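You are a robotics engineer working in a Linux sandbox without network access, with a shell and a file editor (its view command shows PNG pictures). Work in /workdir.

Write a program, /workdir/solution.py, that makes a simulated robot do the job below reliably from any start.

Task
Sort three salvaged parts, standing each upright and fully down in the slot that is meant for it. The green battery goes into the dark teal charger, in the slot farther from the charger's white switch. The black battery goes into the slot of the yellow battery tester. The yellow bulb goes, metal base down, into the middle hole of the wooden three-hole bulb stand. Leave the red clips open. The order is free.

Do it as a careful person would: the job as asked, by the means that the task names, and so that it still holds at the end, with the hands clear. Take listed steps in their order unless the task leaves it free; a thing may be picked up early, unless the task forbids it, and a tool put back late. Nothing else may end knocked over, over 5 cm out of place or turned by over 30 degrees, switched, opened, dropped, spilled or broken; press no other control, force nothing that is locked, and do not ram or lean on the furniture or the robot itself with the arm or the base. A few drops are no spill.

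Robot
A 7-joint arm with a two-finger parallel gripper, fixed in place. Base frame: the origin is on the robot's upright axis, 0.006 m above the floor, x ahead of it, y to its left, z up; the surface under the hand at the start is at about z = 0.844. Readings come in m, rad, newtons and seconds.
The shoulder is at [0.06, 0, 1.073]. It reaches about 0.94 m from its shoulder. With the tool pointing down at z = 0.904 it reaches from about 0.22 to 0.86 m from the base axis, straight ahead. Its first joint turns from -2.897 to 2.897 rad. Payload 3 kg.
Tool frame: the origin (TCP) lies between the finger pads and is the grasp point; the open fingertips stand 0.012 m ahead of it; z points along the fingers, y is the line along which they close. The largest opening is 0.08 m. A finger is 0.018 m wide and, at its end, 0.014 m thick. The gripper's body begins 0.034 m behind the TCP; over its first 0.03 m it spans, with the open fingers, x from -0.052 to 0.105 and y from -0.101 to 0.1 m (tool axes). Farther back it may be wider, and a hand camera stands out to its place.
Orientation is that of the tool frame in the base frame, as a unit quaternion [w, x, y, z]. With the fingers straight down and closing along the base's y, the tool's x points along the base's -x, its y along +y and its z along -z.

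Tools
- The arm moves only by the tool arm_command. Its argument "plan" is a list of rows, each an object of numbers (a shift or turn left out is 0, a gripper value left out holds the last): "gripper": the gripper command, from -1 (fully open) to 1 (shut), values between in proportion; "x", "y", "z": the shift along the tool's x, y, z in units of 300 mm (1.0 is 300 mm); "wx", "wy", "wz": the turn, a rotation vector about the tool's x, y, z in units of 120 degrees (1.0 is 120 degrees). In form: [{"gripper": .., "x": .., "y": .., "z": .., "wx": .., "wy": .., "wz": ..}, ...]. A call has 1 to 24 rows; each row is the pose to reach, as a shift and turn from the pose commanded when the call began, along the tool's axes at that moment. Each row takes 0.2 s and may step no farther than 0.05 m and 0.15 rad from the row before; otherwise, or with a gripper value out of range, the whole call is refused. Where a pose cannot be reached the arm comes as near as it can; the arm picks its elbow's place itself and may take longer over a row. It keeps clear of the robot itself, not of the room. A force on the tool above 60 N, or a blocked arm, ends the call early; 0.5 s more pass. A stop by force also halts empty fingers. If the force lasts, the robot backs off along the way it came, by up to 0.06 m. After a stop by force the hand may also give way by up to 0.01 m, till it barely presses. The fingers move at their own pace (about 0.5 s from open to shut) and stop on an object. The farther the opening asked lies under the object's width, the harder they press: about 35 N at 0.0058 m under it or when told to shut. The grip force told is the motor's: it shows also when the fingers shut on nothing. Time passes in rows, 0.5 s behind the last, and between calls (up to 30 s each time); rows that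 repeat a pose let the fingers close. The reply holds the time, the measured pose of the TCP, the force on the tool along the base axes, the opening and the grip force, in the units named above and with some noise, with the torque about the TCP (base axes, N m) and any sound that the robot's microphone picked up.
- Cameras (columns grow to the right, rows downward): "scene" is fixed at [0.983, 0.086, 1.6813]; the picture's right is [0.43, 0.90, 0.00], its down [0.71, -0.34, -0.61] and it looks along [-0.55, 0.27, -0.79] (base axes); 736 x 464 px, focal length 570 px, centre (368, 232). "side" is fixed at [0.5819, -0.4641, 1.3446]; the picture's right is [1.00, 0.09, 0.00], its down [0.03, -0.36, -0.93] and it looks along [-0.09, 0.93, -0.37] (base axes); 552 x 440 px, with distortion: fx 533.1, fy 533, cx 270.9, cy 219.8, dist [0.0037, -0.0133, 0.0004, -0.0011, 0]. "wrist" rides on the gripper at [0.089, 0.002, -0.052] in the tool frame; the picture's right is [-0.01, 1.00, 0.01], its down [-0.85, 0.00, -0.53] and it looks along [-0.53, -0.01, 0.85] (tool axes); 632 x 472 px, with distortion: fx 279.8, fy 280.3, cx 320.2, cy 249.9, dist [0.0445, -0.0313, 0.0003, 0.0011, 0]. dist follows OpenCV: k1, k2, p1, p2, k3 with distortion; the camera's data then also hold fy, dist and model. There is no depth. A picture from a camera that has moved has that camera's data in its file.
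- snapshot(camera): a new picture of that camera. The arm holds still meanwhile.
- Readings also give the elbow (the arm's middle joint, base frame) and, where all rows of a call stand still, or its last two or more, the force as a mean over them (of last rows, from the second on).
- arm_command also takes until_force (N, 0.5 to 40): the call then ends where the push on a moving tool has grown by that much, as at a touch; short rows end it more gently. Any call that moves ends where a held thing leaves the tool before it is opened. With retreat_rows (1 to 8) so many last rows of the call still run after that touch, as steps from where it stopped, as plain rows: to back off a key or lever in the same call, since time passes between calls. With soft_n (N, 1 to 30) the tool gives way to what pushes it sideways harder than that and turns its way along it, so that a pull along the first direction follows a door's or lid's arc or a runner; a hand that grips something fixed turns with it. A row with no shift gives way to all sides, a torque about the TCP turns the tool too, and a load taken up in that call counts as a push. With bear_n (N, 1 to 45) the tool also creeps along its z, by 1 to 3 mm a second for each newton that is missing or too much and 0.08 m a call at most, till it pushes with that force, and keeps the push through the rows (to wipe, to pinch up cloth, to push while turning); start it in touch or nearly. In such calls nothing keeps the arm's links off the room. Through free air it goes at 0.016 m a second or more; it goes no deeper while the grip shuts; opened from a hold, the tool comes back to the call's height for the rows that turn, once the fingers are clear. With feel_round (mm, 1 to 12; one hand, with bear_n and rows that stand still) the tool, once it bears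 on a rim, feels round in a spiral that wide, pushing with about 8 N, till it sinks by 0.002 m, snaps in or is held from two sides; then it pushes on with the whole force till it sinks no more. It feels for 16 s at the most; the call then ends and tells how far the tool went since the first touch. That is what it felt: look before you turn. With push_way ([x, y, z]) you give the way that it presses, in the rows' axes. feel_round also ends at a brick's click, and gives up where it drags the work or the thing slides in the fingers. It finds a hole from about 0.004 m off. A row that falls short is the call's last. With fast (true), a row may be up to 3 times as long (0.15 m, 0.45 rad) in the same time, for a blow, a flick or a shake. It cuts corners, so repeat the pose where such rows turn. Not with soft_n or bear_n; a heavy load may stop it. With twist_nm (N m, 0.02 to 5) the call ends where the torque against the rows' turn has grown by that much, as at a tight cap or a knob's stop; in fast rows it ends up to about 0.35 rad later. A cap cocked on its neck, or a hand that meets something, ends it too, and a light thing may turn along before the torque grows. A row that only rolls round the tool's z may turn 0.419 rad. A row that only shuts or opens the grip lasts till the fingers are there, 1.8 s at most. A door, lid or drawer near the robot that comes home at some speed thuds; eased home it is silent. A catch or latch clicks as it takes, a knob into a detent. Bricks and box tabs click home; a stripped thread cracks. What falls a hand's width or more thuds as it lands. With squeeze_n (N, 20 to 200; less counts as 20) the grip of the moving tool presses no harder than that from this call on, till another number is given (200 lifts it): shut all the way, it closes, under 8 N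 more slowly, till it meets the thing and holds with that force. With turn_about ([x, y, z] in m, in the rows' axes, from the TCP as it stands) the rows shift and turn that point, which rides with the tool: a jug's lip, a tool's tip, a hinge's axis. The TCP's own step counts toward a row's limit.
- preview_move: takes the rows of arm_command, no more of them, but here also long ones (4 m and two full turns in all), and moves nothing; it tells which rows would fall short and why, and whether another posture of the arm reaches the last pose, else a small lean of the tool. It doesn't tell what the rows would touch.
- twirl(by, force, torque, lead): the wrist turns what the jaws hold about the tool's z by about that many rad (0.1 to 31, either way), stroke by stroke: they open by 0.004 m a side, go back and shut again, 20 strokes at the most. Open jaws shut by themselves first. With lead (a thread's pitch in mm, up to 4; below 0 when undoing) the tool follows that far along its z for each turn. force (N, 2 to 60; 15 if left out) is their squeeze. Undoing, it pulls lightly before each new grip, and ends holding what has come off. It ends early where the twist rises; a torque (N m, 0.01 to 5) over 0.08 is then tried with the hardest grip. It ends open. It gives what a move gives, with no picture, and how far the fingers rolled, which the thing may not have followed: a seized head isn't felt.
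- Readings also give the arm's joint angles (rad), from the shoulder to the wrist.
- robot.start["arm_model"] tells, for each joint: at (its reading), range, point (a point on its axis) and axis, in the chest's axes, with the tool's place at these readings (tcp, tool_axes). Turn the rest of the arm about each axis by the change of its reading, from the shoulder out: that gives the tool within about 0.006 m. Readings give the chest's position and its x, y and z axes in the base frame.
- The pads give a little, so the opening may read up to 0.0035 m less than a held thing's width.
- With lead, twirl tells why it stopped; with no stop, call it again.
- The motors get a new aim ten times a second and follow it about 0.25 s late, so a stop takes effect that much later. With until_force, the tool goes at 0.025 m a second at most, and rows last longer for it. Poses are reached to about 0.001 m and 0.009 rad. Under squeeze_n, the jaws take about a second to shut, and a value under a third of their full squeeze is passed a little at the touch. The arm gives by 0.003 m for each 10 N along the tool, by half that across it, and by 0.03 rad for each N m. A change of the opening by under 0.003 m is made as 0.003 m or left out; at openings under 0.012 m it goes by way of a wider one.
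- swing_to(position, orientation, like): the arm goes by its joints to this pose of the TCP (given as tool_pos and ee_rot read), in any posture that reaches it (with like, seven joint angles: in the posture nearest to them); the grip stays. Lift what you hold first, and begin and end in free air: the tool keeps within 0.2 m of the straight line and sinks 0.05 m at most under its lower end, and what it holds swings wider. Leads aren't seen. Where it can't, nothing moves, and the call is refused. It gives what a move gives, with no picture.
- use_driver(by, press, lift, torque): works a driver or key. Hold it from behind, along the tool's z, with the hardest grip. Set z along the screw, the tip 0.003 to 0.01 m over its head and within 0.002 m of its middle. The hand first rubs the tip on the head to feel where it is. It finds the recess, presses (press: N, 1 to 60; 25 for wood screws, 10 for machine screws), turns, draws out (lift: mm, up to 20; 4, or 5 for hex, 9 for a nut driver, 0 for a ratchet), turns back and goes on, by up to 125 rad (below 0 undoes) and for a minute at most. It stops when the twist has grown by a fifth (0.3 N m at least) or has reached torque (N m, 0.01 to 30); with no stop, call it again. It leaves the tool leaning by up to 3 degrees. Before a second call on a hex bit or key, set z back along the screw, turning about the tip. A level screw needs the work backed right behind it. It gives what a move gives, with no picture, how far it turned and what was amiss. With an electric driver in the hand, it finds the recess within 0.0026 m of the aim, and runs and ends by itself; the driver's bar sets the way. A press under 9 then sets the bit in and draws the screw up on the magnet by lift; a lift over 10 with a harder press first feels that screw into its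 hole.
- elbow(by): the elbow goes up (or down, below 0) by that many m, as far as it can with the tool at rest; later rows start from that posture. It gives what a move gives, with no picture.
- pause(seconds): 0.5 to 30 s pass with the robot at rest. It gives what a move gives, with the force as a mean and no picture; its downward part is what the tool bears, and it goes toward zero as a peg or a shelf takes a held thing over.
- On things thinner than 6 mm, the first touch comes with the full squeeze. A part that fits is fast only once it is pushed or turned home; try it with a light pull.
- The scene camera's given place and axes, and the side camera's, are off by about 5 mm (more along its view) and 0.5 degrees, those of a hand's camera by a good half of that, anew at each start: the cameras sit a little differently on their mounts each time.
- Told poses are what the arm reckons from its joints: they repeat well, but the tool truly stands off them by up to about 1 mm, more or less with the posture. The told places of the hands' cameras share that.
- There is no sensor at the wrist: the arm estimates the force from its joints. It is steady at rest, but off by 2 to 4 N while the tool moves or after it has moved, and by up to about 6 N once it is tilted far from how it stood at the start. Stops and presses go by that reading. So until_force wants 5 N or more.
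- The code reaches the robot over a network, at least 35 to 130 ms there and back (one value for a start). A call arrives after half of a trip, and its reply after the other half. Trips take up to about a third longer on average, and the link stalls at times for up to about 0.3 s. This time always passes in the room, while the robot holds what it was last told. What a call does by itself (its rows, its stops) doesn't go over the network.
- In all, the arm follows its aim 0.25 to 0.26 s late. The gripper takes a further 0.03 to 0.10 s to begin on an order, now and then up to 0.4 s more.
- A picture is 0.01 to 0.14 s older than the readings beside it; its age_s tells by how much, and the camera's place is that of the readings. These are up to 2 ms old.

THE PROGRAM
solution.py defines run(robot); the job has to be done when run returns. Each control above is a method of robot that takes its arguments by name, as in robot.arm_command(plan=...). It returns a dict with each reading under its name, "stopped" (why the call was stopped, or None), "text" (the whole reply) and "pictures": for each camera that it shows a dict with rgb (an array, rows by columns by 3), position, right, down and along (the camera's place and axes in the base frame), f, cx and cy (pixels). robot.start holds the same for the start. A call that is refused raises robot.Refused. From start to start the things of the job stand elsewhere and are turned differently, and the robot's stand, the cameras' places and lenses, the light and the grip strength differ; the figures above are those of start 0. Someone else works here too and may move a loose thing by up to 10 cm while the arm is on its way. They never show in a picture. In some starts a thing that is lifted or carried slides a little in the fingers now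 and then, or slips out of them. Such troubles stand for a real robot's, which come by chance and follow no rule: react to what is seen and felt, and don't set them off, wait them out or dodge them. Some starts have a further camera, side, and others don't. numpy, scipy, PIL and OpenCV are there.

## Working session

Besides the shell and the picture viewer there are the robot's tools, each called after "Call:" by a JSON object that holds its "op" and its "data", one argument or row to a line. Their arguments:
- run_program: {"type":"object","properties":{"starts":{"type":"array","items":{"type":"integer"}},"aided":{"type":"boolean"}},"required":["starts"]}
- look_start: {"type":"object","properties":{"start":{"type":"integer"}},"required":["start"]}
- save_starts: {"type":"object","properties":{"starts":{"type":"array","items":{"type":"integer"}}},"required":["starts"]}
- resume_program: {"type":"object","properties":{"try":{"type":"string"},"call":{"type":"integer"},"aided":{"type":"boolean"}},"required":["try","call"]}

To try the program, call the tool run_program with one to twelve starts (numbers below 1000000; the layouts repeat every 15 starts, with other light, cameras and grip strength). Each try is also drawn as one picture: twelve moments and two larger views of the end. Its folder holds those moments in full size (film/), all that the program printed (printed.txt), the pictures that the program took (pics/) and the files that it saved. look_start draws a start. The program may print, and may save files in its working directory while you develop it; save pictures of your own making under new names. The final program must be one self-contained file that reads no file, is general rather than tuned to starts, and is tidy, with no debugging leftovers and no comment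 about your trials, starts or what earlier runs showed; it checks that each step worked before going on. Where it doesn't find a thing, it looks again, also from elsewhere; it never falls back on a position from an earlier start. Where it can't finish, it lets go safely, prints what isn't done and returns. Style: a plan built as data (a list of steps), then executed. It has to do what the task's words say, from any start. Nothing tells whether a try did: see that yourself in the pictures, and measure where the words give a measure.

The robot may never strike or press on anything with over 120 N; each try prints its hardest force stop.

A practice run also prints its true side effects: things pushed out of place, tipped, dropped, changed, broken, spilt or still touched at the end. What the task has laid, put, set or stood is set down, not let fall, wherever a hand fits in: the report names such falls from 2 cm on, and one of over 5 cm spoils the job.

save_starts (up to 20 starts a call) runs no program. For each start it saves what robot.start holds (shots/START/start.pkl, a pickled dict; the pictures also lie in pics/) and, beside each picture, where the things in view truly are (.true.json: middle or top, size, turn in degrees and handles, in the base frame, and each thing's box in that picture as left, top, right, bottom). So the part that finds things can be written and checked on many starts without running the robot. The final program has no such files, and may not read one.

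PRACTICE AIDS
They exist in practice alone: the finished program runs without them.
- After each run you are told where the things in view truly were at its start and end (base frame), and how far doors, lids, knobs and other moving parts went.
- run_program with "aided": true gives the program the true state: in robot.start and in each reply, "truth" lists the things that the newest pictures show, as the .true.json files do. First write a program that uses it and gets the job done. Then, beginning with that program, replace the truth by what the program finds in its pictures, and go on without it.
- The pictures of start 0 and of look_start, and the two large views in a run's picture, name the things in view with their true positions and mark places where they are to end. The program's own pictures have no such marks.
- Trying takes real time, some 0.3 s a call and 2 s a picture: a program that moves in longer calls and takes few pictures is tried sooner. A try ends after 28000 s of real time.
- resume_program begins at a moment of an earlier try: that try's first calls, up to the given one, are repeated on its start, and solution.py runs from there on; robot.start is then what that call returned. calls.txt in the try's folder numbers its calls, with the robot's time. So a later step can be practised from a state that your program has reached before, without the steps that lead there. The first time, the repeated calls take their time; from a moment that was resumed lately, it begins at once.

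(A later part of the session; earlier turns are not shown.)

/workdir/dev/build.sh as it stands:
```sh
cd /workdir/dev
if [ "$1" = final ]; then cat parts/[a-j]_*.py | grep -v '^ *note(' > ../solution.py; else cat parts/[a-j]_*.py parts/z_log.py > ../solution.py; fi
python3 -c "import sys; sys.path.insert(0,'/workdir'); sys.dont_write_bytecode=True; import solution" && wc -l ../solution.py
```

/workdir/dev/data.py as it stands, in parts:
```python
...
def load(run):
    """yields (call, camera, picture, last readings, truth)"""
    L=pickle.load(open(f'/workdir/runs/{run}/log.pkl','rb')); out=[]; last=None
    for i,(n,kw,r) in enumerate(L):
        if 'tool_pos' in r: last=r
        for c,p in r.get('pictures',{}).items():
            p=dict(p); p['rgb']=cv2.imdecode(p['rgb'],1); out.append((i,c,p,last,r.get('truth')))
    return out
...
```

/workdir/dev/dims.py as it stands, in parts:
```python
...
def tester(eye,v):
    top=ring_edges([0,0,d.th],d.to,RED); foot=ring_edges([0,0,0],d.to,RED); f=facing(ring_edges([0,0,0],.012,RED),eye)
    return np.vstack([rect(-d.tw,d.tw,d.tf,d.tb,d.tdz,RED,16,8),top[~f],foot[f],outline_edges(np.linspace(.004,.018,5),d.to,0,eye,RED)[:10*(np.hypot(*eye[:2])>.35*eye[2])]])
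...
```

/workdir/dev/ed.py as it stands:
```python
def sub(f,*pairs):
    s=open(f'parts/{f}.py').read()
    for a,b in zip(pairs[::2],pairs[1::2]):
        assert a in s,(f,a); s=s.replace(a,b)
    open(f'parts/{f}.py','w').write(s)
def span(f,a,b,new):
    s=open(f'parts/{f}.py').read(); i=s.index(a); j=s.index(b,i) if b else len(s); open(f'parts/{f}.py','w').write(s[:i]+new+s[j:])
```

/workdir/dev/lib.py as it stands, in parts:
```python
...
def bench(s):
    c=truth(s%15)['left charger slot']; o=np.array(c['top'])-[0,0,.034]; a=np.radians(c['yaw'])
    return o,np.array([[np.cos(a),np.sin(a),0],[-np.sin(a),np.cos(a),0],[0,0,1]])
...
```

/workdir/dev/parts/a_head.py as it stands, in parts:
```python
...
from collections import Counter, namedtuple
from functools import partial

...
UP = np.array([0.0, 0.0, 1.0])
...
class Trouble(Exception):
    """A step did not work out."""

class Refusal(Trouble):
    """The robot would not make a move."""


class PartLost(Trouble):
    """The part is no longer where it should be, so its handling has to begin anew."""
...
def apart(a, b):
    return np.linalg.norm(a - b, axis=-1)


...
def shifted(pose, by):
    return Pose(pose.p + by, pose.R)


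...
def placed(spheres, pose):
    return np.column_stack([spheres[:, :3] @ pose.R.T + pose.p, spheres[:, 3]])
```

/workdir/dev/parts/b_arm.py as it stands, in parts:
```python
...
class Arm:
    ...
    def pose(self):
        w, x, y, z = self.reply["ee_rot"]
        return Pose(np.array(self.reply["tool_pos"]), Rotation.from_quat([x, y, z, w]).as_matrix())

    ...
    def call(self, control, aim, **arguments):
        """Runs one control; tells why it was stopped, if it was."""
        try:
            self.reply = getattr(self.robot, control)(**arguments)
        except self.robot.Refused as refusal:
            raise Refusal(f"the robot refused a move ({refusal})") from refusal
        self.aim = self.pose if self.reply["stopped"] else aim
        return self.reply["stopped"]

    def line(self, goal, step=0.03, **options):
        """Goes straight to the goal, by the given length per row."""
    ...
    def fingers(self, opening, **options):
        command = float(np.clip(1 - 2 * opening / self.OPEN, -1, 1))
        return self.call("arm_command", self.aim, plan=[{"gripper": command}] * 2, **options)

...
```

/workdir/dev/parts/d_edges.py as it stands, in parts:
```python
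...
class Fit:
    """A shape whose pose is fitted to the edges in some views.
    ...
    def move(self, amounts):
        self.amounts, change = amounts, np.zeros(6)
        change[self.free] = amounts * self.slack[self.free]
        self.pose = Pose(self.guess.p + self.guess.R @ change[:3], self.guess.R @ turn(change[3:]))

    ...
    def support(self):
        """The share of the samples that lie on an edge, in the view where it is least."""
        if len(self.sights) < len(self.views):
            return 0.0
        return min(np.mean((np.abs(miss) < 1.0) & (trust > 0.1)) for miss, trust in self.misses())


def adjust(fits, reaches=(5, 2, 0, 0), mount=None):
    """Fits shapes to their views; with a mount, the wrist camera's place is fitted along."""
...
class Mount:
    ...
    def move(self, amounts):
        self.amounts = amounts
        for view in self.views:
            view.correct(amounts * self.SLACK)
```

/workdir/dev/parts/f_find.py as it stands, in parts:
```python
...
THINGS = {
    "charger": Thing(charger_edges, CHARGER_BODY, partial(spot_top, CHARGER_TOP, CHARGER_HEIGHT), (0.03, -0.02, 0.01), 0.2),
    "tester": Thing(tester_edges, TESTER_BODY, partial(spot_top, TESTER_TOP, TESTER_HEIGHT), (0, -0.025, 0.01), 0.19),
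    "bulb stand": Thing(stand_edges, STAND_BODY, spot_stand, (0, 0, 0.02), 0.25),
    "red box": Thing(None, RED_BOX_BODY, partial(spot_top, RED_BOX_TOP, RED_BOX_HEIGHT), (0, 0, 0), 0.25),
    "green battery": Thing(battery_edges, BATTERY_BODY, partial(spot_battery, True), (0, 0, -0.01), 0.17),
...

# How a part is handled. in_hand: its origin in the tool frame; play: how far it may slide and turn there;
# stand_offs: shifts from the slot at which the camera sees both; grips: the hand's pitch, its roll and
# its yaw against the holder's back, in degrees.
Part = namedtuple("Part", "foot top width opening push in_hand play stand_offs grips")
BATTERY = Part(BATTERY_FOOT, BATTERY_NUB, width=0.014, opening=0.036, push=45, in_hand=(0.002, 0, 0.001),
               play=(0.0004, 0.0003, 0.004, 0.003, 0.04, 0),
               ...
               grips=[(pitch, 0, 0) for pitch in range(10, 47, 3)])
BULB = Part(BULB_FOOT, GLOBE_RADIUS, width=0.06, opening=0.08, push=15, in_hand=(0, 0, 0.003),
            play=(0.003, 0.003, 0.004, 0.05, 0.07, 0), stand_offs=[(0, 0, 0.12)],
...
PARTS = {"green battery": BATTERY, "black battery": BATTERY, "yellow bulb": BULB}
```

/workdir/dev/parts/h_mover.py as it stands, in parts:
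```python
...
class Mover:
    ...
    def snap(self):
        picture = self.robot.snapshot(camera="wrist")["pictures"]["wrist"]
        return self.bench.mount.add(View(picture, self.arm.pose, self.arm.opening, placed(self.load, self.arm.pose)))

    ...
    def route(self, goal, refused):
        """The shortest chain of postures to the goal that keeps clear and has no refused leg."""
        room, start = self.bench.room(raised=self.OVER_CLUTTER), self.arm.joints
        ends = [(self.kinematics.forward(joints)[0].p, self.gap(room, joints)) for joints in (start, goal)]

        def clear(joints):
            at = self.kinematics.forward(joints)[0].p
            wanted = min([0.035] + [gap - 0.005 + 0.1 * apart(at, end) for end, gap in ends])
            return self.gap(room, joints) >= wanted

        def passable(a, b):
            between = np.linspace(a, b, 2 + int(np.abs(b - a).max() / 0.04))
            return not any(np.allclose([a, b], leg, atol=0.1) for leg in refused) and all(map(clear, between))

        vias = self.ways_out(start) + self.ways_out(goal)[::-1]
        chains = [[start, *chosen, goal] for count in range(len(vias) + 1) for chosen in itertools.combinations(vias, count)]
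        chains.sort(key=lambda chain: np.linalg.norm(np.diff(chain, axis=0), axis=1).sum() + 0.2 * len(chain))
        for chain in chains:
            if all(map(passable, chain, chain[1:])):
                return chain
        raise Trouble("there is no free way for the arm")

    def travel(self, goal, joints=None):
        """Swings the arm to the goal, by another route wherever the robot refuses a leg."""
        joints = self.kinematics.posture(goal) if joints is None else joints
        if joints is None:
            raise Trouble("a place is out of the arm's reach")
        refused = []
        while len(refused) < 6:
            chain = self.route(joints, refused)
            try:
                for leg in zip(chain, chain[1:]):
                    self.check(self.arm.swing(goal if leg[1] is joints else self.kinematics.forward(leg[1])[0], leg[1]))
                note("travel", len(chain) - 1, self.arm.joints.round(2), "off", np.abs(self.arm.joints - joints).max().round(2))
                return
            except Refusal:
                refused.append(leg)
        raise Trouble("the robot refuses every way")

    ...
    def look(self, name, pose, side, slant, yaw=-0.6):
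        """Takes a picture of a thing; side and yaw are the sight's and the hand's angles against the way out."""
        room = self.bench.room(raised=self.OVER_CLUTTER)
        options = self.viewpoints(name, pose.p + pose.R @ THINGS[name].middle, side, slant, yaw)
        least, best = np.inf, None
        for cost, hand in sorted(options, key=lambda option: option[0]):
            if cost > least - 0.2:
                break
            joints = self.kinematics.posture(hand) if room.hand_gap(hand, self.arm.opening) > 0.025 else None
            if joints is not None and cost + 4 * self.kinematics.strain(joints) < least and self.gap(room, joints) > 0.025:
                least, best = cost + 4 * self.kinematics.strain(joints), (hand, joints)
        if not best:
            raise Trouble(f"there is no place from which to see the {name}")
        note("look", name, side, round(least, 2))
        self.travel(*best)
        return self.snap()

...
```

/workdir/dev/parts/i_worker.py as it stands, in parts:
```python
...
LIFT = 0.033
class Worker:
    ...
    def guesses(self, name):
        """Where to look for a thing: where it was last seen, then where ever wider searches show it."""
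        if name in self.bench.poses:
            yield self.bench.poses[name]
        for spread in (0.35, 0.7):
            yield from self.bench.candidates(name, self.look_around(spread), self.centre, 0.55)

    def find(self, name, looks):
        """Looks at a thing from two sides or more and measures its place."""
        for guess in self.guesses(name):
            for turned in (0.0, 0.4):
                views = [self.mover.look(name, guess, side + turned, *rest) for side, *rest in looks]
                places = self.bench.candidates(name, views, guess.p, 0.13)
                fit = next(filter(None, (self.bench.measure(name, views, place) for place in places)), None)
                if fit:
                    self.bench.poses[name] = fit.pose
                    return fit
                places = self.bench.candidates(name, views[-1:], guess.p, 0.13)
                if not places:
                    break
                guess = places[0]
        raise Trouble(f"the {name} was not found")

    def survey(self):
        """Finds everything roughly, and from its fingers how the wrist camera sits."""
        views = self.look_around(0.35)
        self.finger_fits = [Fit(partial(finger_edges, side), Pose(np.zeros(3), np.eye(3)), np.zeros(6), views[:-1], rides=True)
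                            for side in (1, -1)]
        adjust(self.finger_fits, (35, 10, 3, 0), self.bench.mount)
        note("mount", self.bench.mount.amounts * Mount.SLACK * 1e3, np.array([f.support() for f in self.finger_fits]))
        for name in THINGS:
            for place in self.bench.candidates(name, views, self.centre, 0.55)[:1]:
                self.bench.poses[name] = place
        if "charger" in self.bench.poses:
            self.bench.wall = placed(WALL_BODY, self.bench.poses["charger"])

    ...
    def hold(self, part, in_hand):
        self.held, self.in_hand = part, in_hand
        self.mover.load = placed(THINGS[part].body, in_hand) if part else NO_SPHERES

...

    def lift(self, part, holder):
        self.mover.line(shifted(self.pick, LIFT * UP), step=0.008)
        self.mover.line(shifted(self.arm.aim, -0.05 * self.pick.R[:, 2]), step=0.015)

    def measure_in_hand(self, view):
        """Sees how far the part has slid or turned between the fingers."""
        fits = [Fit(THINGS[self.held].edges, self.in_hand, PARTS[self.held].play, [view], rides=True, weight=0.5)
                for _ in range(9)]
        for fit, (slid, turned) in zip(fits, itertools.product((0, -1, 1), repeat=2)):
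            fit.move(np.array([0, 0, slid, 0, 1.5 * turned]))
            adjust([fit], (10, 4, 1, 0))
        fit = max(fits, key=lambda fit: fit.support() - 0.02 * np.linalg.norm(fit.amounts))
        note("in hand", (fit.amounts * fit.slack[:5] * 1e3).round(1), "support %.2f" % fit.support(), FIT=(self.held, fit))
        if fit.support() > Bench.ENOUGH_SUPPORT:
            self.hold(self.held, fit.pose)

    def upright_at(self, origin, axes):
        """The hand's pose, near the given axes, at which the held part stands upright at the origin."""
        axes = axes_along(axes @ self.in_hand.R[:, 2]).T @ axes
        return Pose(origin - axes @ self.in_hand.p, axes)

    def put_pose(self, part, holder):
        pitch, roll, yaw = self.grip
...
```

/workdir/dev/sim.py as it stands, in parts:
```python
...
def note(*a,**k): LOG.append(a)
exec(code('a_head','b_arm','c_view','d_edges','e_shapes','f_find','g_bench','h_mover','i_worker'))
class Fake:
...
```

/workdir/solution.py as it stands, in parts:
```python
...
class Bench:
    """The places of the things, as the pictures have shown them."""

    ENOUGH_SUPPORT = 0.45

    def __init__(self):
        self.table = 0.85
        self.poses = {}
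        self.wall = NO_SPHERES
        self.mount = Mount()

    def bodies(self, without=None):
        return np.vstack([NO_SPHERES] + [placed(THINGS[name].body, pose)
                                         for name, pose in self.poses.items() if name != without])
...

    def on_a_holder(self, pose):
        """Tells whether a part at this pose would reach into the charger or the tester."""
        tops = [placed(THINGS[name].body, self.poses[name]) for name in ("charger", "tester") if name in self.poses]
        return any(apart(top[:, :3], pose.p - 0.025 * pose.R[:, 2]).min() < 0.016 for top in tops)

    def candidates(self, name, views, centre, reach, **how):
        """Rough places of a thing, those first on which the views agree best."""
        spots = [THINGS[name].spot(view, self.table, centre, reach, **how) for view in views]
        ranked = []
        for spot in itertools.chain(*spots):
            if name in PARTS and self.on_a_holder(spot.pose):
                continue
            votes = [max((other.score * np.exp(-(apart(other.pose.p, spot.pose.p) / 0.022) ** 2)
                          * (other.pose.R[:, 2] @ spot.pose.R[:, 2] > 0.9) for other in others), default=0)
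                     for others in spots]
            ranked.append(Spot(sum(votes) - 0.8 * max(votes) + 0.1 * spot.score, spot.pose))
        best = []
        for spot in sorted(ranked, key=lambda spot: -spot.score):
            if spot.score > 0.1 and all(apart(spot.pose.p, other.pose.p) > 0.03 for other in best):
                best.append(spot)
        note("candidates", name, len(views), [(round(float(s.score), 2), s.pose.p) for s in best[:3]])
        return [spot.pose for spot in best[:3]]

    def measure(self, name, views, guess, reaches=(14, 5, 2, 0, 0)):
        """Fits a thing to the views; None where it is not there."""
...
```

```bash
cd /workdir/dev && cat > /tmp/e1.py <<'E'
from ed import *
span('g_bench','    def on_a_holder','    def candidates','''    def possible(self, name, pose):
        """Tells whether a thing can be there: within reach and, if it is a part, off the charger and the tester."""
        holders = [placed(THINGS[holder].body, self.poses[holder])
                   for holder in ("charger", "tester") if name in PARTS and holder in self.poses]
        return np.hypot(*pose.p[:2]) < self.FARTHEST and all(apart(body[:, :2], pose.p[:2]).min() > 0.014 for body in holders)

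''')
sub('g_bench','''            if name in PARTS and self.on_a_holder(spot.pose):
''','''            if not self.possible(name, spot.pose):
''','''    ENOUGH_SUPPORT = 0.45
''','''    ENOUGH_SUPPORT = 0.45
    FARTHEST = 1.0
''')
sub('f_find','in_hand=(0.002, 0, 0.001)','in_hand=(0.002, 0, -0.002)')
span('i_worker','    def find(self','    def survey','''    def find_near(self, name, guess, looks):
        """Looks at a place from two sides or more and measures the thing, if it is there."""
        for turned in (0.0, 0.4):
            views = [self.mover.look(name, guess, side + turned, *rest) for side, *rest in looks]
            places = self.bench.candidates(name, views, guess.p, 0.13)
            fit = next(filter(None, (self.bench.measure(name, views, place) for place in places)), None)
            places = self.bench.candidates(name, views[-1:], guess.p, 0.13) if not fit else None
            if not places:
                return fit
            guess = places[0]
        return None

    def find(self, name, looks):
        for guess in self.guesses(name):
            with suppress(NoWay):
                fit = self.find_near(name, guess, looks)
                if fit:
                    self.bench.poses[name] = fit.pose
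                    return fit
        raise Trouble(f"the {name} was not found")

''')
sub('a_head','''from functools''','''from contextlib import suppress
from functools''','''class Refusal(Trouble):
    """The robot would not make a move."""''','''class NoWay(Trouble):
    """The arm cannot get there."""''')
sub('b_arm','raise Refusal(','raise NoWay(')
sub('h_mover','except Refusal','except NoWay','raise Trouble("there is no free way','raise NoWay("there is no free way','raise Trouble("a place is out','raise NoWay("a place is out','raise Trouble("the robot refuses','raise NoWay("the robot refuses','raise Trouble(f"there is no place','raise NoWay(f"there is no place')
span('i_worker','    def lift(self','    def upright_at','''    def lift(self, part, holder):
        """Lifts the part clear, and sees that enough of it is still between the fingers."""
        self.mover.line(shifted(self.pick, LIFT * UP), step=0.008)
        self.measure_in_hand(self.mover.snap())
        if self.in_hand.p[2] > PARTS[part].lowest:
            raise PartLost("it slid too far down in the fingers")
        self.mover.line(shifted(self.arm.aim, -0.05 * self.pick.R[:, 2]), step=0.015)

    def measure_in_hand(self, view):
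        """Sees how far the part has slid or turned between the fingers."""
        fits = []
        for slid, turned in itertools.product(np.arange(-1, 6) * 0.004, (0, -1.5, 1.5)):
            fits.append(Fit(THINGS[self.held].edges, shifted(self.in_hand, -slid * self.in_hand.R[:, 2]),
                            PARTS[self.held].play, [view], rides=True, weight=0.5))
            fits[-1].move(np.array([0, 0, 0, 0, turned]))
            adjust(fits[-1:], (10, 4, 1, 0))
        fit = max(fits, key=lambda fit: fit.support() - 0.02 * np.linalg.norm(fit.amounts) - 4 * apart(fit.pose.p, self.in_hand.p))
        note("in hand", (fit.pose.p * 1e3).round(1), (fit.amounts * fit.slack[:5] * 1e3)[3:].round(), "support %.2f" % fit.support(), FIT=(self.held, fit))
        if fit.support() > Bench.ENOUGH_SUPPORT:
            self.hold(self.held, fit.pose)

''')
sub('f_find','''# How a part is handled. in_hand: its origin in the tool frame; play: how far it may slide and turn there;
''','''# How a part is handled. in_hand: its origin in the tool frame; play: how far it may slide and turn there;
# lowest: how far out along the fingers its origin may get before it has to be taken anew;
''','push in_hand play stand_offs','push in_hand lowest play stand_offs','in_hand=(0.002, 0, -0.002),','in_hand=(0.002, 0, -0.002), lowest=0.007,','in_hand=(0, 0, 0.003),','in_hand=(0, 0, 0.003), lowest=0.009,')
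E
PYTHONPATH=. python3 /tmp/e1.py && sh build.sh && python3 - <<'E'
import json,glob,numpy as np
m={}
for f in glob.glob('/workdir/shots/*/pics/*.true.json')+glob.glob('/workdir/shots/*/*.true.json'):
    d=json.load(open(f)); d=d if isinstance(d,list) else d.get('things',[])
    for t in d:
        p=t.get('centre') or t.get('top') or t.get('middle')
        m.setdefault(t['name'],[]).append(np.hypot(*p[:2]))
for k,v in m.items(): print(k,len(v),round(min(v),2),round(max(v),2))
E
timeout 550 python3 sim.py 0 1 2 3 4 5 6 7 8 9 10 11 12 13 14 2>&1 | cut -c1-220 | tail -50
```

```text
1435 ../solution.py
rechargeable battery 120 0.55 0.68
left charger slot 120 0.83 0.92
alkaline battery 120 0.54 0.7
battery tester slot 120 0.4 0.54
light bulb 324 0.56 0.94
middle bulb stand hole 120 0.57 0.68
battery tester clip 111 0.42 0.56
battery tester button 108 0.33 0.47
battery tester 105 0.37 0.51
game disc 87 0.61 0.86
disc rest 75 0.61 0.86
bulb stand 90 0.57 0.68
battery tray 75 0.57 0.68
cork 3 0.95 0.95
wooden bead 3 0.96 0.96
six millimetre hex bolt 3 0.98 0.98
used battery box 42 0.72 0.82
hex nut 3 0.95 0.95
left charger clip 12 0.87 0.9
right charger clip 15 0.86 0.9
battery charger 3 0.86 0.86
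0 | [19  0 -7] gap 20 8 link 99 strain 0.00 0.00 | [ 13   0 -15] gap 20 6 link 99 strain 0.01 0.00 | [  0 -31 -90] gap 46 13 link 62 strain 0.00 0.00 | swings 35 look 1.2 19s
1 | [28  0 -7] gap 21 6 link 99 strain 0.00 0.00 | [16  0 -8] gap 31 9 link 99 strain 0.11 0.00 | [  0 -31 -90] gap 46 13 link 61 strain 0.00 0.00 | swings 37 look 1.4 17s
2 | [ 40   0 -15] gap 20 5 link 99 strain 0.00 0.00 | [16  0 -7] gap 22 9 link 99 strain 0.08 0.00 | [   0   34 -270] gap 46 13 link 25 strain 0.00 0.00 | swings 36 look 1.3 20s
3 | [16  0 -7] gap 28 8 link 99 strain 0.00 0.00 | [19  0  0] gap 26 11 link 99 strain 0.13 0.11 | [  0 -34 -90] gap 45 13 link 64 strain 0.00 0.00 | swings 38 look 1.2 16s
4 | [16  0 -7] gap 21 8 link 99 strain 0.00 0.00 | [13  0 -7] gap 30 7 link 99 strain 0.16 0.08 | [  0 -31 -90] gap 46 13 link 62 strain 0.00 0.00 | swings 39 look 1.4 18s
5 | [16  0 -7] gap 15 8 link 99 strain 0.00 0.00 | [25  0  7] gap 30 9 link 99 strain 0.00 0.05 | [  0 -25  97] gap 48 11 link 49 strain 0.03 0.00 | swings 41 look 1.4 16s
6 | [25  0 -7] gap 18 7 link 62 strain 0.00 0.00 | [13  0  0] gap 30 8 link 99 strain 0.19 0.10 | [  0 -28  97] gap 47 11 link 56 strain 0.11 0.00 | swings 35 look 1.3 18s
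7 | [16  0 -7] gap 30 8 link 99 strain 0.00 0.00 | [10  0  0] gap 31 6 link 99 strain 0.19 0.14 | [  0 -31 -90] gap 46 13 link 61 strain 0.00 0.00 | swings 37 look 1.4 20s
8 | [16  0 -7] gap 27 8 link 99 strain 0.00 0.00 | [13  0 -7] gap 31 7 link 99 strain 0.21 0.14 | [   0   34 -270] gap 46 13 link 26 strain 0.00 0.00 | swings 35 look 1.4 17s
9 | [16  0 -7] gap 30 8 link 99 strain 0.00 0.00 | [25  0  7] gap 18 9 link 93 strain 0.00 0.00 | [  0 -28 -90] gap 46 13 link 51 strain 0.00 0.00 | swings 37 look 1.3 16s
10 | [16  0 -7] gap 21 8 link 99 strain 0.00 0.00 | [25  0  0] gap 29 11 link 99 strain 0.02 0.00 | [  0 -31  98] gap 46 10 link 60 strain 0.00 0.00 | swings 38 look 1.2 17s
11 | [19  0 -7] gap 25 8 link 99 strain 0.00 0.00 | [13  0 -7] gap 18 7 link 99 strain 0.20 0.10 | [  0 -28  97] gap 46 11 link 52 strain 0.00 0.00 | swings 36 look 1.5 16s
12 | [16  0 -7] gap 28 8 link 99 strain 0.00 0.00 | [19  0  8] gap 29 9 link 99 strain 0.11 0.11 | [  0 -31  97] gap 46 10 link 61 strain 0.00 0.00 | swings 35 look 1.2 14s
13 | [16  0 -7] gap 28 8 link 99 strain 0.00 0.00 | [13  0 -7] gap 31 7 link 99 strain 0.23 0.12 | [   0   37 -270] gap 46 13 link 30 strain 0.00 0.00 | swings 45 look 1.4 17s
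14 | [19  0 -7] gap 19 8 link 99 strain 0.00 0.00 | [13  0  0] gap 30 8 link 99 strain 0.23 0.12 | [  0 -34 -90] gap 45 13 link 65 strain 0.00 0.00 | swings 38 look 1.3 16s
```

Call:
{"op": "run_program", "data": {
  "starts": [46,47,48,49,52,53],
  "aided": true
}}

```text
start 46: the program ran to its end; ended at 193 s after 105 calls; force stops 0; side effects: none; picture: runs/011_start46/film.png
truly, at the start (base frame, m): rechargeable battery middle [0.575, 0.301, 0.887], turned -164.0 degrees; left charger slot top [0.822, 0.41, 0.891], turned -85.0 degrees; alkaline battery middle [0.589, 0.37, 0.887], turned -31.0 degrees; battery tester slot top [0.448, 0.086, 0.885], turned -98.0 degrees; light bulb middle [0.857, 0.027, 0.95], turned -85.0 degrees; middle bulb stand hole top [0.612, 0.107, 0.869], turned -94.0 degrees; battery tester button middle [0.373, 0.096, 0.888], slid to -0.0 (shut 0.0, open 0.003)
truly, at the end (base frame, m): rechargeable battery middle [0.822, 0.411, 0.917], turned -162.0 degrees; left charger slot top [0.822, 0.41, 0.891], turned -85.0 degrees; alkaline battery middle [0.449, 0.085, 0.911], turned -70.0 degrees; battery tester slot top [0.448, 0.086, 0.885], turned -98.0 degrees; light bulb middle [0.612, 0.106, 0.922], turned 94.0 degrees; middle bulb stand hole top [0.612, 0.107, 0.869], turned -94.0 degrees; light bulb middle [0.616, 0.172, 0.922], turned -94.0 degrees; battery tester clip middle [0.47, 0.083, 0.954], turned to 100.0 degrees (shut 0.0, open 100.0); bulb stand middle [0.612, 0.107, 0.874], turned -94.0 degrees; light bulb middle [0.608, 0.041, 0.922], turned -94.0 degrees; battery tester middle [0.413, 0.09, 0.896], turned -98.0 degrees; battery tester button middle [0.373, 0.096, 0.888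], slid to -0.0 (shut 0.0, open 0.003); battery tray middle [0.565, 0.371, 0.867], turned -78.0 degrees; top left bench drawer middle [0.56, 0.251, 0.691], slid to 0.0 (shut 0.0, open 0.56); used battery box middle [0.683, 0.453, 0.893], turned -85.0 degrees; game disc middle [0.607, -0.096, 0.879], turned -85.0 degrees
truly, parts that move: battery tester button slides from 0 (shut) to 3 (open) mm: -0 at the start, -0 to -0 on the way, -0 at the end; battery tester clip turns from 0 (shut) to 100 (open) degrees: 100 at the start, 100 to 100 on the way, 100 at the end; top left bench drawer slides from 0 (shut) to 560 (open) mm: 0 at the start, 0 to 0 on the way, 0 at the end; right charger clip turns from 0 (shut) to 100 (open) degrees: 100 at the start, 100 to 100 on the way, 100 at the end; battery charger switch turns from -12 (shut) to 12 (open) degrees: -12 at the start, -12 to -12 on the way, -12 at the end; left charger clip turns from 0 (shut) to 100 (open) degrees: 100 at the start, 100 to 100 on the way, 100 at the end; blue cabinet drawer in the fifth row and first col slides from 0 (shut) to 95 (open) mm: 0 at the start, 0 to 0 on the way, 0 at the end; bulb tester switch turns from -12 (shut) to 12 (open) degrees: -12 at the start, -12 to -12 on the way, -12 at the end

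start 47: the program ran to its end; ended at 217 s after 116 calls; force stops 0; side effects: none; picture: runs/011_start47/film.png
truly, at the start (base frame, m): rechargeable battery middle [0.298, 0.562, 0.883], turned -74.0 degrees; left charger slot top [0.432, 0.803, 0.888], turned -42.0 degrees; alkaline battery middle [0.359, 0.588, 0.883], turned -137.0 degrees; battery tester slot top [0.369, 0.321, 0.882], turned -31.0 degrees; light bulb middle [0.717, 0.544, 0.947], turned -42.0 degrees; middle bulb stand hole top [0.479, 0.433, 0.865], turned -48.0 degrees; battery tester clip middle [0.38, 0.34, 0.95], turned to 100.0 degrees (shut 0.0, open 100.0); light bulb middle [0.434, 0.482, 0.919], turned -48.0 degrees; light bulb middle [0.523, 0.384, 0.919], turned -48.0 degrees; bulb stand middle [0.479, 0.433, 0.871], turned -48.0 degrees; battery tester middle [0.351, 0.29, 0.893], turned -31.0 degrees; battery tester button middle [0.33, 0.256, 0.885], slid to -0.0 (shut 0.0, open 0.003); battery tray middle [0.269, 0.596, 0.864], turned -36.0 degrees; used battery box middle [0.3, 0.74, 0.89], turned -42.0 degrees; battery charger switch middle [0.497, 0.733, 0.894], turned to -12.0 degrees (shut -12.0, open 12.0); game disc middle [0.615, 0.284, 0.876], turned -42.0 degrees
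truly, at the end (base frame, m): rechargeable battery middle [0.432, 0.803, 0.913], turned -35.0 degrees; left charger slot top [0.432, 0.803, 0.888], turned -43.0 degrees; alkaline battery middle [0.37, 0.321, 0.907], turned -60.0 degrees; battery tester slot top [0.369, 0.321, 0.882], turned -31.0 degrees; light bulb middle [0.479, 0.432, 0.919], turned 155.0 degrees; middle bulb stand hole top [0.479, 0.433, 0.865], turned -48.0 degrees; light bulb middle [0.434, 0.482, 0.919], turned -48.0 degrees; battery tester clip middle [0.38, 0.34, 0.95], turned to 100.0 degrees (shut 0.0, open 100.0); bulb stand middle [0.479, 0.433, 0.871], turned -48.0 degrees; light bulb middle [0.523, 0.384, 0.919], turned -48.0 degrees; battery tester middle [0.351, 0.29, 0.893], turned -31.0 degrees; battery tray middle [0.269, 0.596, 0.864], turned -36.0 degrees; battery tester button middle [0.33, 0.256, 0.885], slid to -0.0 (shut 0.0, open 0.003); used battery box middle [0.3, 0.74, 0.89], turned -42.0 degrees; top left bench drawer middle [0.346, 0.508, 0.688], slid to 0.0 (shut 0.0, open 0.56); game disc middle [0.615, 0.284, 0.876], turned -42.0 degrees
truly, parts that move: battery tester clip turns from 0 (shut) to 100 (open) degrees: 100 at the start, 100 to 100 on the way, 100 at the end; battery tester button slides from 0 (shut) to 3 (open) mm: -0 at the start, -0 to -0 on the way, -0 at the end; battery charger switch turns from -12 (shut) to 12 (open) degrees: -12 at the start, -12 to -12 on the way, -12 at the end; top left bench drawer slides from 0 (shut) to 560 (open) mm: 0 at the start, 0 to 0 on the way, 0 at the end; right charger clip turns from 0 (shut) to 100 (open) degrees: 100 at the start, 100 to 100 on the way, 100 at the end; left charger clip turns from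 0 (shut) to 100 (open) degrees: 100 at the start, 100 to 100 on the way, 100 at the end; blue cabinet drawer in the fifth row and first col slides from 0 (shut) to 95 (open) mm: 0 at the start, 0 to 0 on the way, 0 at the end; blue cabinet drawer in the fifth row and second co slides from 0 (shut) to 95 (open) mm: 0 at the start, 0 to 0 on the way, 0 at the end
Trying again: standing the green battery in the charger, as it met the rim of the slot.

start 48: the program ran to its end; ended at 207 s after 110 calls; force stops 0; side effects: none; picture: runs/011_start48/film.png
truly, at the start (base frame, m): rechargeable battery middle [0.601, 0.135, 0.877], turned -48.0 degrees; left charger slot top [0.832, 0.107, 0.882], turned -90.0 degrees; alkaline battery middle [0.601, -0.005, 0.877], turned 86.0 degrees; battery tester slot top [0.437, -0.167, 0.876], turned -77.0 degrees; light bulb middle [0.831, -0.278, 0.941], turned -90.0 degrees; middle bulb stand hole top [0.599, -0.167, 0.859], turned -106.0 degrees; battery tester clip middle [0.458, -0.163, 0.944], turned to 100.0 degrees (shut 0.0, open 100.0); battery tester button middle [0.363, -0.184, 0.879], slid to -0.0 (shut 0.0, open 0.003); battery tester middle [0.402, -0.175, 0.887], turned -77.0 degrees; light bulb middle [0.581, -0.231, 0.913], turned -106.0 degrees; light bulb middle [0.617, -0.104, 0.913], turned -106.0 degrees; game disc middle [0.571, -0.377, 0.87], turned -90.0 degrees; bulb stand middle [0.599, -0.167, 0.865], turned -106.0 degrees; disc rest middle [0.571, -0.377, 0.858], turned -90.0 degrees
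truly, at the end (base frame, m): rechargeable battery middle [0.833, 0.107, 0.907], turned -44.0 degrees; left charger slot top [0.832, 0.107, 0.882], turned -90.0 degrees; alkaline battery middle [0.437, -0.167, 0.901], turned 132.0 degrees; battery tester slot top [0.437, -0.168, 0.876], turned -77.0 degrees; light bulb middle [0.599, -0.167, 0.913], turned 75.0 degrees; middle bulb stand hole top [0.599, -0.167, 0.859], turned -106.0 degrees; light bulb middle [0.617, -0.104, 0.913], turned -106.0 degrees; battery tester clip middle [0.458, -0.163, 0.944], turned to 100.0 degrees (shut 0.0, open 100.0); bulb stand middle [0.599, -0.167, 0.865], turned -106.0 degrees; battery tray middle [0.571, 0.077, 0.858], turned -92.0 degrees; light bulb middle [0.581, -0.231, 0.913], turned -106.0 degrees; battery tester middle [0.402, -0.176, 0.887], turned -77.0 degrees; battery tester button middle [0.363, -0.184, 0.879], slid to -0.0 (shut 0.0, open 0.003); used battery box middle [0.697, 0.162, 0.885], turned -90.0 degrees; battery charger switch middle [0.823, 0.012, 0.888], turned to -12.0 degrees (shut -12.0, open 12.0); battery charger middle [0.812, 0.062, 0.89], turned -90.0 degrees
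truly, parts that move: battery tester clip turns from 0 (shut) to 100 (open) degrees: 100 at the start, 100 to 100 on the way, 100 at the end; battery tester button slides from 0 (shut) to 3 (open) mm: -0 at the start, -0 to -0 on the way, -0 at the end; right charger clip turns from 0 (shut) to 100 (open) degrees: 100 at the start, 100 to 100 on the way, 100 at the end; left charger clip turns from 0 (shut) to 100 (open) degrees: 100 at the start, 100 to 100 on the way, 100 at the end; battery charger switch turns from -12 (shut) to 12 (open) degrees: -12 at the start, -12 to -12 on the way, -12 at the end; blue cabinet drawer in the fifth row and first col slides from 0 (shut) to 95 (open) mm: 0 at the start, 0 to 0 on the way, 0 at the end; bulb tester switch turns from -12 (shut) to 12 (open) degrees: -12 at the start, -12 to -12 on the way, -12 at the end; blue cabinet drawer in the fifth row and fourth co slides from 0 (shut) to 95 (open) mm: 0 at the start, 0 to 0 on the way, 0 at the end

start 49: the program ran to its end; ended at 275 s after 171 calls; force stops 0; side effects: none; picture: runs/011_start49/film.png
truly, at the start (base frame, m): rechargeable battery middle [0.57, 0.282, 0.879], turned 52.0 degrees; left charger slot top [0.85, 0.259, 0.884], turned -87.0 degrees; alkaline battery middle [0.548, 0.162, 0.879], turned 83.0 degrees; battery tester slot top [0.454, -0.044, 0.878], turned -86.0 degrees; light bulb middle [0.867, -0.126, 0.943], turned -87.0 degrees; middle bulb stand hole top [0.628, -0.018, 0.861], turned -95.0 degrees; battery tester clip middle [0.476, -0.043, 0.946], turned to 100.0 degrees (shut 0.0, open 100.0); battery tester button middle [0.378, -0.05, 0.881], slid to -0.0 (shut 0.0, open 0.003); battery tester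 middle [0.418, -0.047, 0.889], turned -86.0 degrees; light bulb middle [0.634, 0.047, 0.915], turned -95.0 degrees; battery tray middle [0.592, 0.222, 0.86], turned -91.0 degrees; light bulb middle [0.622, -0.084, 0.915], turned -95.0 degrees; bulb stand middle [0.628, -0.018, 0.867], turned -95.0 degrees; used battery box middle [0.713, 0.308, 0.884], turned -87.0 degrees
truly, at the end (base frame, m): rechargeable battery middle [0.851, 0.259, 0.909], turned 31.0 degrees; left charger slot top [0.85, 0.259, 0.884], turned -87.0 degrees; alkaline battery middle [0.548, 0.162, 0.879], turned 83.0 degrees; battery tester slot top [0.454, -0.044, 0.878], turned -86.0 degrees; light bulb middle [0.628, -0.017, 0.915], turned 93.0 degrees; middle bulb stand hole top [0.628, -0.018, 0.861], turned -95.0 degrees; light bulb middle [0.634, 0.047, 0.915], turned -95.0 degrees; battery tester clip middle [0.476, -0.043, 0.946], turned to 100.0 degrees (shut 0.0, open 100.0); bulb stand middle [0.628, -0.018, 0.867], turned -95.0 degrees; light bulb middle [0.622, -0.084, 0.915], turned -95.0 degrees; battery tray middle [0.592, 0.222, 0.86], turned -91.0 degrees; battery tester middle [0.418, -0.047, 0.889], turned -86.0 degrees; battery tester button middle [0.378, -0.05, 0.881], slid to -0.0 (shut 0.0, open 0.003); used battery box middle [0.713, 0.308, 0.884], turned -87.0 degrees; battery charger switch middle [0.846, 0.164, 0.89], turned to -12.0 degrees (shut -12.0, open 12.0); battery charger middle [0.832, 0.213, 0.892], turned -87.0 degrees
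truly, parts that move: battery tester clip turns from 0 (shut) to 100 (open) degrees: 100 at the start, 100 to 100 on the way, 100 at the end; battery tester button slides from 0 (shut) to 3 (open) mm: -0 at the start, -0 to -0 on the way, -0 at the end; right charger clip turns from 0 (shut) to 100 (open) degrees: 100 at the start, 100 to 100 on the way, 100 at the end; battery charger switch turns from -12 (shut) to 12 (open) degrees: -12 at the start, -12 to -12 on the way, -12 at the end; left charger clip turns from 0 (shut) to 100 (open) degrees: 100 at the start, 100 to 100 on the way, 100 at the end; blue cabinet drawer in the fifth row and first col slides from 0 (shut) to 95 (open) mm: 0 at the start, 0 to 0 on the way, 0 at the end; blue cabinet drawer in the fifth row and second co slides from 0 (shut) to 95 (open) mm: 0 at the start, 0 to 0 on the way, 0 at the end; bulb tester switch turns from -12 (shut) to 12 (open) degrees: -12 at the start, -12 to -12 on the way, -12 at the end
Trying again: standing the green battery in the charger, as it slid too far down in the fingers.
Trying again: standing the black battery in the tester, as there is no room for the hand round the black battery or the tester.
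Trying again: standing the black battery in the tester, as there is no room for the hand round the black battery or the tester.
Trying again: standing the black battery in the tester, as there is no room for the hand round the black battery or the tester.
Not done: standing the black battery in the tester, as there is no room for the hand round the black battery or the tester.

start 52: the program ran to its end; ended at 196 s after 106 calls; force stops 0; side effects: none; picture: runs/011_start52/film.png
truly, at the start (base frame, m): rechargeable battery middle [0.653, -0.171, 0.885], turned 95.0 degrees; left charger slot top [0.772, -0.386, 0.889], turned -136.0 degrees; alkaline battery middle [0.531, -0.179, 0.885], turned 24.0 degrees; battery tester slot top [0.28, -0.289, 0.883], turned -137.0 degrees; light bulb middle [0.496, -0.654, 0.948], turned -136.0 degrees; middle bulb stand hole top [0.399, -0.408, 0.867], turned -135.0 degrees; battery tray middle [0.569, -0.219, 0.865], turned -126.0 degrees; battery tester clip middle [0.295, -0.305, 0.951], turned to 100.0 degrees (shut 0.0, open 100.0); light bulb middle [0.446, -0.361, 0.92], turned -135.0 degrees; battery tester button middle [0.229, -0.233, 0.886], slid to -0.0 (shut 0.0, open 0.003); used battery box middle [0.717, -0.251, 0.891], turned -136.0 degrees; battery tester middle [0.256, -0.263, 0.894], turned -137.0 degrees
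truly, at the end (base frame, m): rechargeable battery middle [0.772, -0.387, 0.915], turned 69.0 degrees; left charger slot top [0.772, -0.386, 0.889], turned -136.0 degrees; alkaline battery middle [0.281, -0.29, 0.909], turned 10.0 degrees; battery tester slot top [0.28, -0.289, 0.883], turned -137.0 degrees; light bulb middle [0.398, -0.407, 0.92], turned 51.0 degrees; middle bulb stand hole top [0.399, -0.408, 0.867], turned -135.0 degrees; light bulb middle [0.446, -0.361, 0.92], turned -135.0 degrees; battery tester clip middle [0.295, -0.305, 0.952], turned to 100.0 degrees (shut 0.0, open 100.0); bulb stand middle [0.399, -0.408, 0.872], turned -135.0 degrees; light bulb middle [0.352, -0.454, 0.92], turned -135.0 degrees; battery tray middle [0.569, -0.219, 0.865], turned -126.0 degrees; battery tester middle [0.256, -0.263, 0.894], turned -137.0 degrees; battery tester button middle [0.229, -0.233, 0.886], slid to -0.0 (shut 0.0, open 0.003); used battery box middle [0.717, -0.251, 0.891], turned -136.0 degrees; top left bench drawer middle [0.483, -0.282, 0.689], slid to 0.0 (shut 0.0, open 0.56); battery charger switch middle [0.698, -0.446, 0.896], turned to -12.0 degrees (shut -12.0, open 12.0)
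truly, parts that move: battery tester clip turns from 0 (shut) to 100 (open) degrees: 100 at the start, 100 to 100 on the way, 100 at the end; battery tester button slides from 0 (shut) to 3 (open) mm: -0 at the start, -0 to -0 on the way, -0 at the end; battery charger switch turns from -12 (shut) to 12 (open) degrees: -12 at the start, -12 to -12 on the way, -12 at the end; top left bench drawer slides from 0 (shut) to 560 (open) mm: 0 at the start, 0 to 0 on the way, 0 at the end; right charger clip turns from 0 (shut) to 100 (open) degrees: 100 at the start, 100 to 100 on the way, 100 at the end; left charger clip turns from 0 (shut) to 100 (open) degrees: 100 at the start, 100 to 100 on the way, 100 at the end; blue cabinet drawer in the fifth row and first col slides from 0 (shut) to 95 (open) mm: 0 at the start, 0 to 0 on the way, 0 at the end; bulb tester switch turns from -12 (shut) to 12 (open) degrees: -12 at the start, -12 to -12 on the way, -12 at the end

start 53: the program ran to its end; ended at 230 s after 131 calls; force stops 0; side effects: none; picture: runs/011_start53/film.png
truly, at the start (base frame, m): rechargeable battery middle [0.539, 0.123, 0.889], turned -13.0 degrees; left charger slot top [0.801, 0.274, 0.893], turned -83.0 degrees; alkaline battery middle [0.513, 0.237, 0.889], turned -87.0 degrees; battery tester slot top [0.432, -0.063, 0.887], turned -83.0 degrees; light bulb middle [0.846, -0.108, 0.952], turned -83.0 degrees; middle bulb stand hole top [0.59, -0.036, 0.871], turned -78.0 degrees; battery tester clip middle [0.453, -0.06, 0.956], turned to 100.0 degrees (shut 0.0, open 100.0); battery tester button middle [0.357, -0.072, 0.89], slid to -0.0 (shut 0.0, open 0.003); battery tester middle [0.396, -0.067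, 0.898], turned -83.0 degrees; light bulb middle [0.604, -0.101, 0.924], turned -78.0 degrees; light bulb middle [0.576, 0.028, 0.924], turned -78.0 degrees; bulb stand middle [0.59, -0.036, 0.876], turned -78.0 degrees; game disc middle [0.6, -0.238, 0.882], turned -83.0 degrees; disc rest middle [0.6, -0.238, 0.87], turned -83.0 degrees; battery tray middle [0.56, 0.212, 0.869], turned -69.0 degrees
truly, at the end (base frame, m): rechargeable battery middle [0.802, 0.275, 0.919], turned 3.0 degrees; left charger slot top [0.801, 0.274, 0.893], turned -83.0 degrees; alkaline battery middle [0.433, -0.063, 0.913], turned -107.0 degrees; battery tester slot top [0.433, -0.063, 0.887], turned -83.0 degrees; light bulb middle [0.589, -0.036, 0.924], turned 121.0 degrees; middle bulb stand hole top [0.59, -0.036, 0.871], turned -78.0 degrees; light bulb middle [0.576, 0.028, 0.924], turned -78.0 degrees; battery tester clip middle [0.454, -0.06, 0.956], turned to 100.0 degrees (shut 0.0, open 100.0); bulb stand middle [0.59, -0.036, 0.876], turned -78.0 degrees; light bulb middle [0.604, -0.101, 0.924], turned -78.0 degrees; battery tray middle [0.56, 0.212, 0.869], turned -69.0 degrees; battery tester middle [0.397, -0.067, 0.898], turned -83.0 degrees; battery tester button middle [0.357, -0.072, 0.891], slid to -0.0 (shut 0.0, open 0.003); used battery box middle [0.66, 0.313, 0.896], turned -83.0 degrees; battery charger switch middle [0.804, 0.179, 0.9], turned to -12.0 degrees (shut -12.0, open 12.0); top left bench drawer middle [0.543, 0.108, 0.693], slid to 0.0 (shut 0.0, open 0.56)
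truly, parts that move: battery tester clip turns from 0 (shut) to 100 (open) degrees: 100 at the start, 100 to 100 on the way, 100 at the end; battery tester button slides from 0 (shut) to 3 (open) mm: -0 at the start, -0 to -0 on the way, -0 at the end; top left bench drawer slides from 0 (shut) to 560 (open) mm: 0 at the start, 0 to 0 on the way, 0 at the end; right charger clip turns from 0 (shut) to 100 (open) degrees: 100 at the start, 100 to 100 on the way, 100 at the end; battery charger switch turns from -12 (shut) to 12 (open) degrees: -12 at the start, -12 to -12 on the way, -12 at the end; left charger clip turns from 0 (shut) to 100 (open) degrees: 100 at the start, 100 to 100 on the way, 100 at the end; blue cabinet drawer in the fifth row and first col slides from 0 (shut) to 95 (open) mm: 0 at the start, 0 to 0 on the way, 0 at the end; left thumb stick of the red pad turns from -20 (shut) to 20 (open) degrees: 0 at the start, 0 to 0 on the way, 0 at the end
```

```bash
cd /workdir/runs && grep -h "in hand\|short\|height\|TROUBLE\|REFUSED\|grip \[" 011_start47/notes.txt | cut -c1-150 | head -14; echo; grep -h "in hand\|short\|height\|TROUBLE\|REFUSED\|grip \[\|^\[7\]\|^\[8\]\|measure black\|measure tester" 011_start49/notes.txt | cut -c1-170 | head -34; echo;  grep -h "short\|height\|TROUBLE\|REFUSED\|press" 011_start53/notes.txt | cut -c1-150
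```

```text
[26] grip [34.   0.  -7.5] 0.47 pick yaw -64
[34] in hand [ 0.8  0.1 -1.5] [-0.  2.] support 1.00 ERR [-0.9 -0.1 -1.8]
[38] in hand [ 0.8  0.1 -1.9] [-1. -3.] support 0.96 ERR [-0.  -0.2 -1.8]
[41] short 14.4 [-1.7 -1.   1.5] [ 1.14  1.1   0.06  0.84 -0.47  0.7  -2.41] TRUE OFFSET [ 1.  0. 41.] tilt 0
[45] TROUBLE it met the rim of the slot
[47] in hand [ 0.6  0.2 -1.4] [-0.  1.] support 0.83 ERR [-1.3 -0.3 -1.8]
[50] short -1.6 [-1.6 -1.9  2.3] [ 1.13  1.13  0.07  0.84 -0.49  0.68 -2.39] TRUE OFFSET [ 0.  1. 25.] tilt 0
[57] height -0.0
[65] grip [16.   0.  -7.5] 0.58 pick yaw -86
[73] in hand [ 1.6  0.1 -2. ] [-1.  5.] support 0.96 ERR [-0.1  0.6  0. ]
[76] in hand [ 1.6  0.1 -1.7] [-0.  2.] support 0.96 ERR [-0.9 -0.9 -0.4]
[79] short -1.0 [-0.8 -0.6  2.7] [ 0.97 -0.1  -0.17  2.76  0.06  0.2  -3.31] TRUE OFFSET [ 1.  0. 25.] tilt 0
[86] height -0.4
[95] grip [   0.   34. -270.] 0.64 pick yaw -101

[7] mount [ 0.159  2.268 -0.496  4.869 -0.206  2.81 ] [0.455 0.227]
[7] candidates charger 4 [(0.82, array([0.849, 0.258, 0.884]))]
[7] candidates tester 4 [(0.95, array([ 0.442, -0.052,  0.878]))]
[7] candidates bulb stand 4 [(0.89, array([ 0.617, -0.028,  0.862])), (0.27, array([0.599, 0.1  , 0.862])), (0.13, array([0.507, 0.574, 0.862]))]
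[7] candidates red box 4 [(0.94, array([0.718, 0.308, 0.91 ]))]
[7] candidates green battery 4 [(2.56, array([0.57 , 0.282, 0.895]))]
[7] candidates black battery 4 [(2.63, array([0.549, 0.159, 0.895])), (0.26, array([0.534, 0.54 , 0.895])), (0.23, array([0.765, 0.249, 0.895]))]
[7] candidates yellow bulb 4 [(0.34, array([0.439, 0.004, 0.938])), (0.26, array([0.419, 0.012, 0.966])), (0.24, array([ 0.863, -0.12 ,  0.938]))]
[7] STEP calibrate ()
[7] look tester -0.9 0.39
[8] travel 1 [ 0.05 -0.36 -0.03  2.64 -0.01  0.87  0.19] off 0.03
[14] measure tester 3 [ 0.455 -0.045  0.879] moved [-0.51  -1.075  0.842] support 0.98 ERR [ 0.5 -0.8  0.8]
[26] grip [19.   0.  -7.5] 0.65 pick yaw -26
[34] in hand [-3.9 -0.1 16.3] [-1. 19.] support 0.69 ERR [ 0.2 -0.6  0.1]
[35] TROUBLE it slid too far down in the fingers
[46] grip [19.   0.  -7.5] 0.65 pick yaw -26
[54] in hand [ 1.3 -0.2 -1.9] [-0.  8.] support 0.89 ERR [ 1.2 -0.7  0.5]
[58] in hand [ 1.4 -0.3 -2.4] [ 1. -4.] support 0.96 ERR [ 1.2 -1.2  1.1]
[61] short 0.1 [-1.3 -0.2  0.6] [ 0.33  0.94  0.01  1.09 -0.2   0.81 -2.61] TRUE OFFSET [ 1.  0. 25.] tilt 0
[68] height -0.5
[73] measure tester 2 [ 0.454 -0.045  0.878] moved [ 1.086  3.753 -0.392] support 0.85 ERR [ 0.3 -1.1  0.2]
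[78] measure black battery 2 [0.534 0.159 0.894] moved [-4.547  4.675 -1.937] support 0.40 ERR [-13.9  -2.6  -2.1]
[78] measure black battery 2 [0.533 0.2   0.89 ] moved [ 0.721  1.449 -5.851] support 0.34 ERR [-14.7  38.2  -6. ]
[82] measure black battery 2 [0.548 0.161 0.896] moved [-0.143  2.235  0.884] support 0.78 ERR [ 0.5 -1.1  0.7]
[83] TROUBLE there is no room for the hand round the black battery or the tester
[89] measure tester 2 [ 0.455 -0.045  0.878] moved [ 1.643  3.75  -0.151] support 0.91 ERR [ 0.7 -1.   0.5]
[94] measure black battery 2 [0.533 0.16  0.893] moved [-1.234  6.695 -2.94 ] support 0.35 ERR [-14.8  -2.4  -3.1]
[94] measure black battery 2 [0.534 0.196 0.901] moved [-0.704  1.179  5.142] support 0.37 ERR [-14.2  34.1   5. ]
[98] measure black battery 2 [0.549 0.161 0.896] moved [0.108 1.798 0.675] support 0.70 ERR [ 0.6 -1.3  0.5]
[99] TROUBLE there is no room for the hand round the black battery or the tester
[105] measure tester 2 [ 0.455 -0.045  0.878] moved [ 1.055  3.554 -0.414] support 0.91 ERR [ 0.5 -1.2  0.2]
[110] measure black battery 2 [0.534 0.159 0.895] moved [-4.428  3.914 -0.313] support 0.28 ERR [-13.8  -3.3  -0.5]
[110] measure black battery 2 [0.535 0.212 0.893] moved [-1.79   3.643 -2.854] support 0.38 ERR [-13.2  50.4  -3. ]
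[114] measure black battery 2 [0.548 0.161 0.896] moved [1.511 0.225 0.787] support 0.71 ERR [ 0.1 -1.   0.6]

[40] short -0.8 [-1.6 -1.1 -0.1] [ 0.35  0.77  0.03  1.35 -0.19  0.76 -2.64] TRUE OFFSET [ 0.  1. 26.] tilt 0
[47] height -0.2
[69] short -0.1 [-0.3 -0.7 -0.1] [ 0.   -0.33 -0.21  2.94 -0.08  0.29 -3.26] TRUE OFFSET [-1.  0. 26.] tilt 1
[77] height -0.4
[124] short -0.6 [ 1.4 -2.1  0.8] [-0.03  0.43  0.01  1.75 -0.13  1.53 -1.76] TRUE OFFSET [-1.  0. 53.] tilt 0
[131] height -0.5
```

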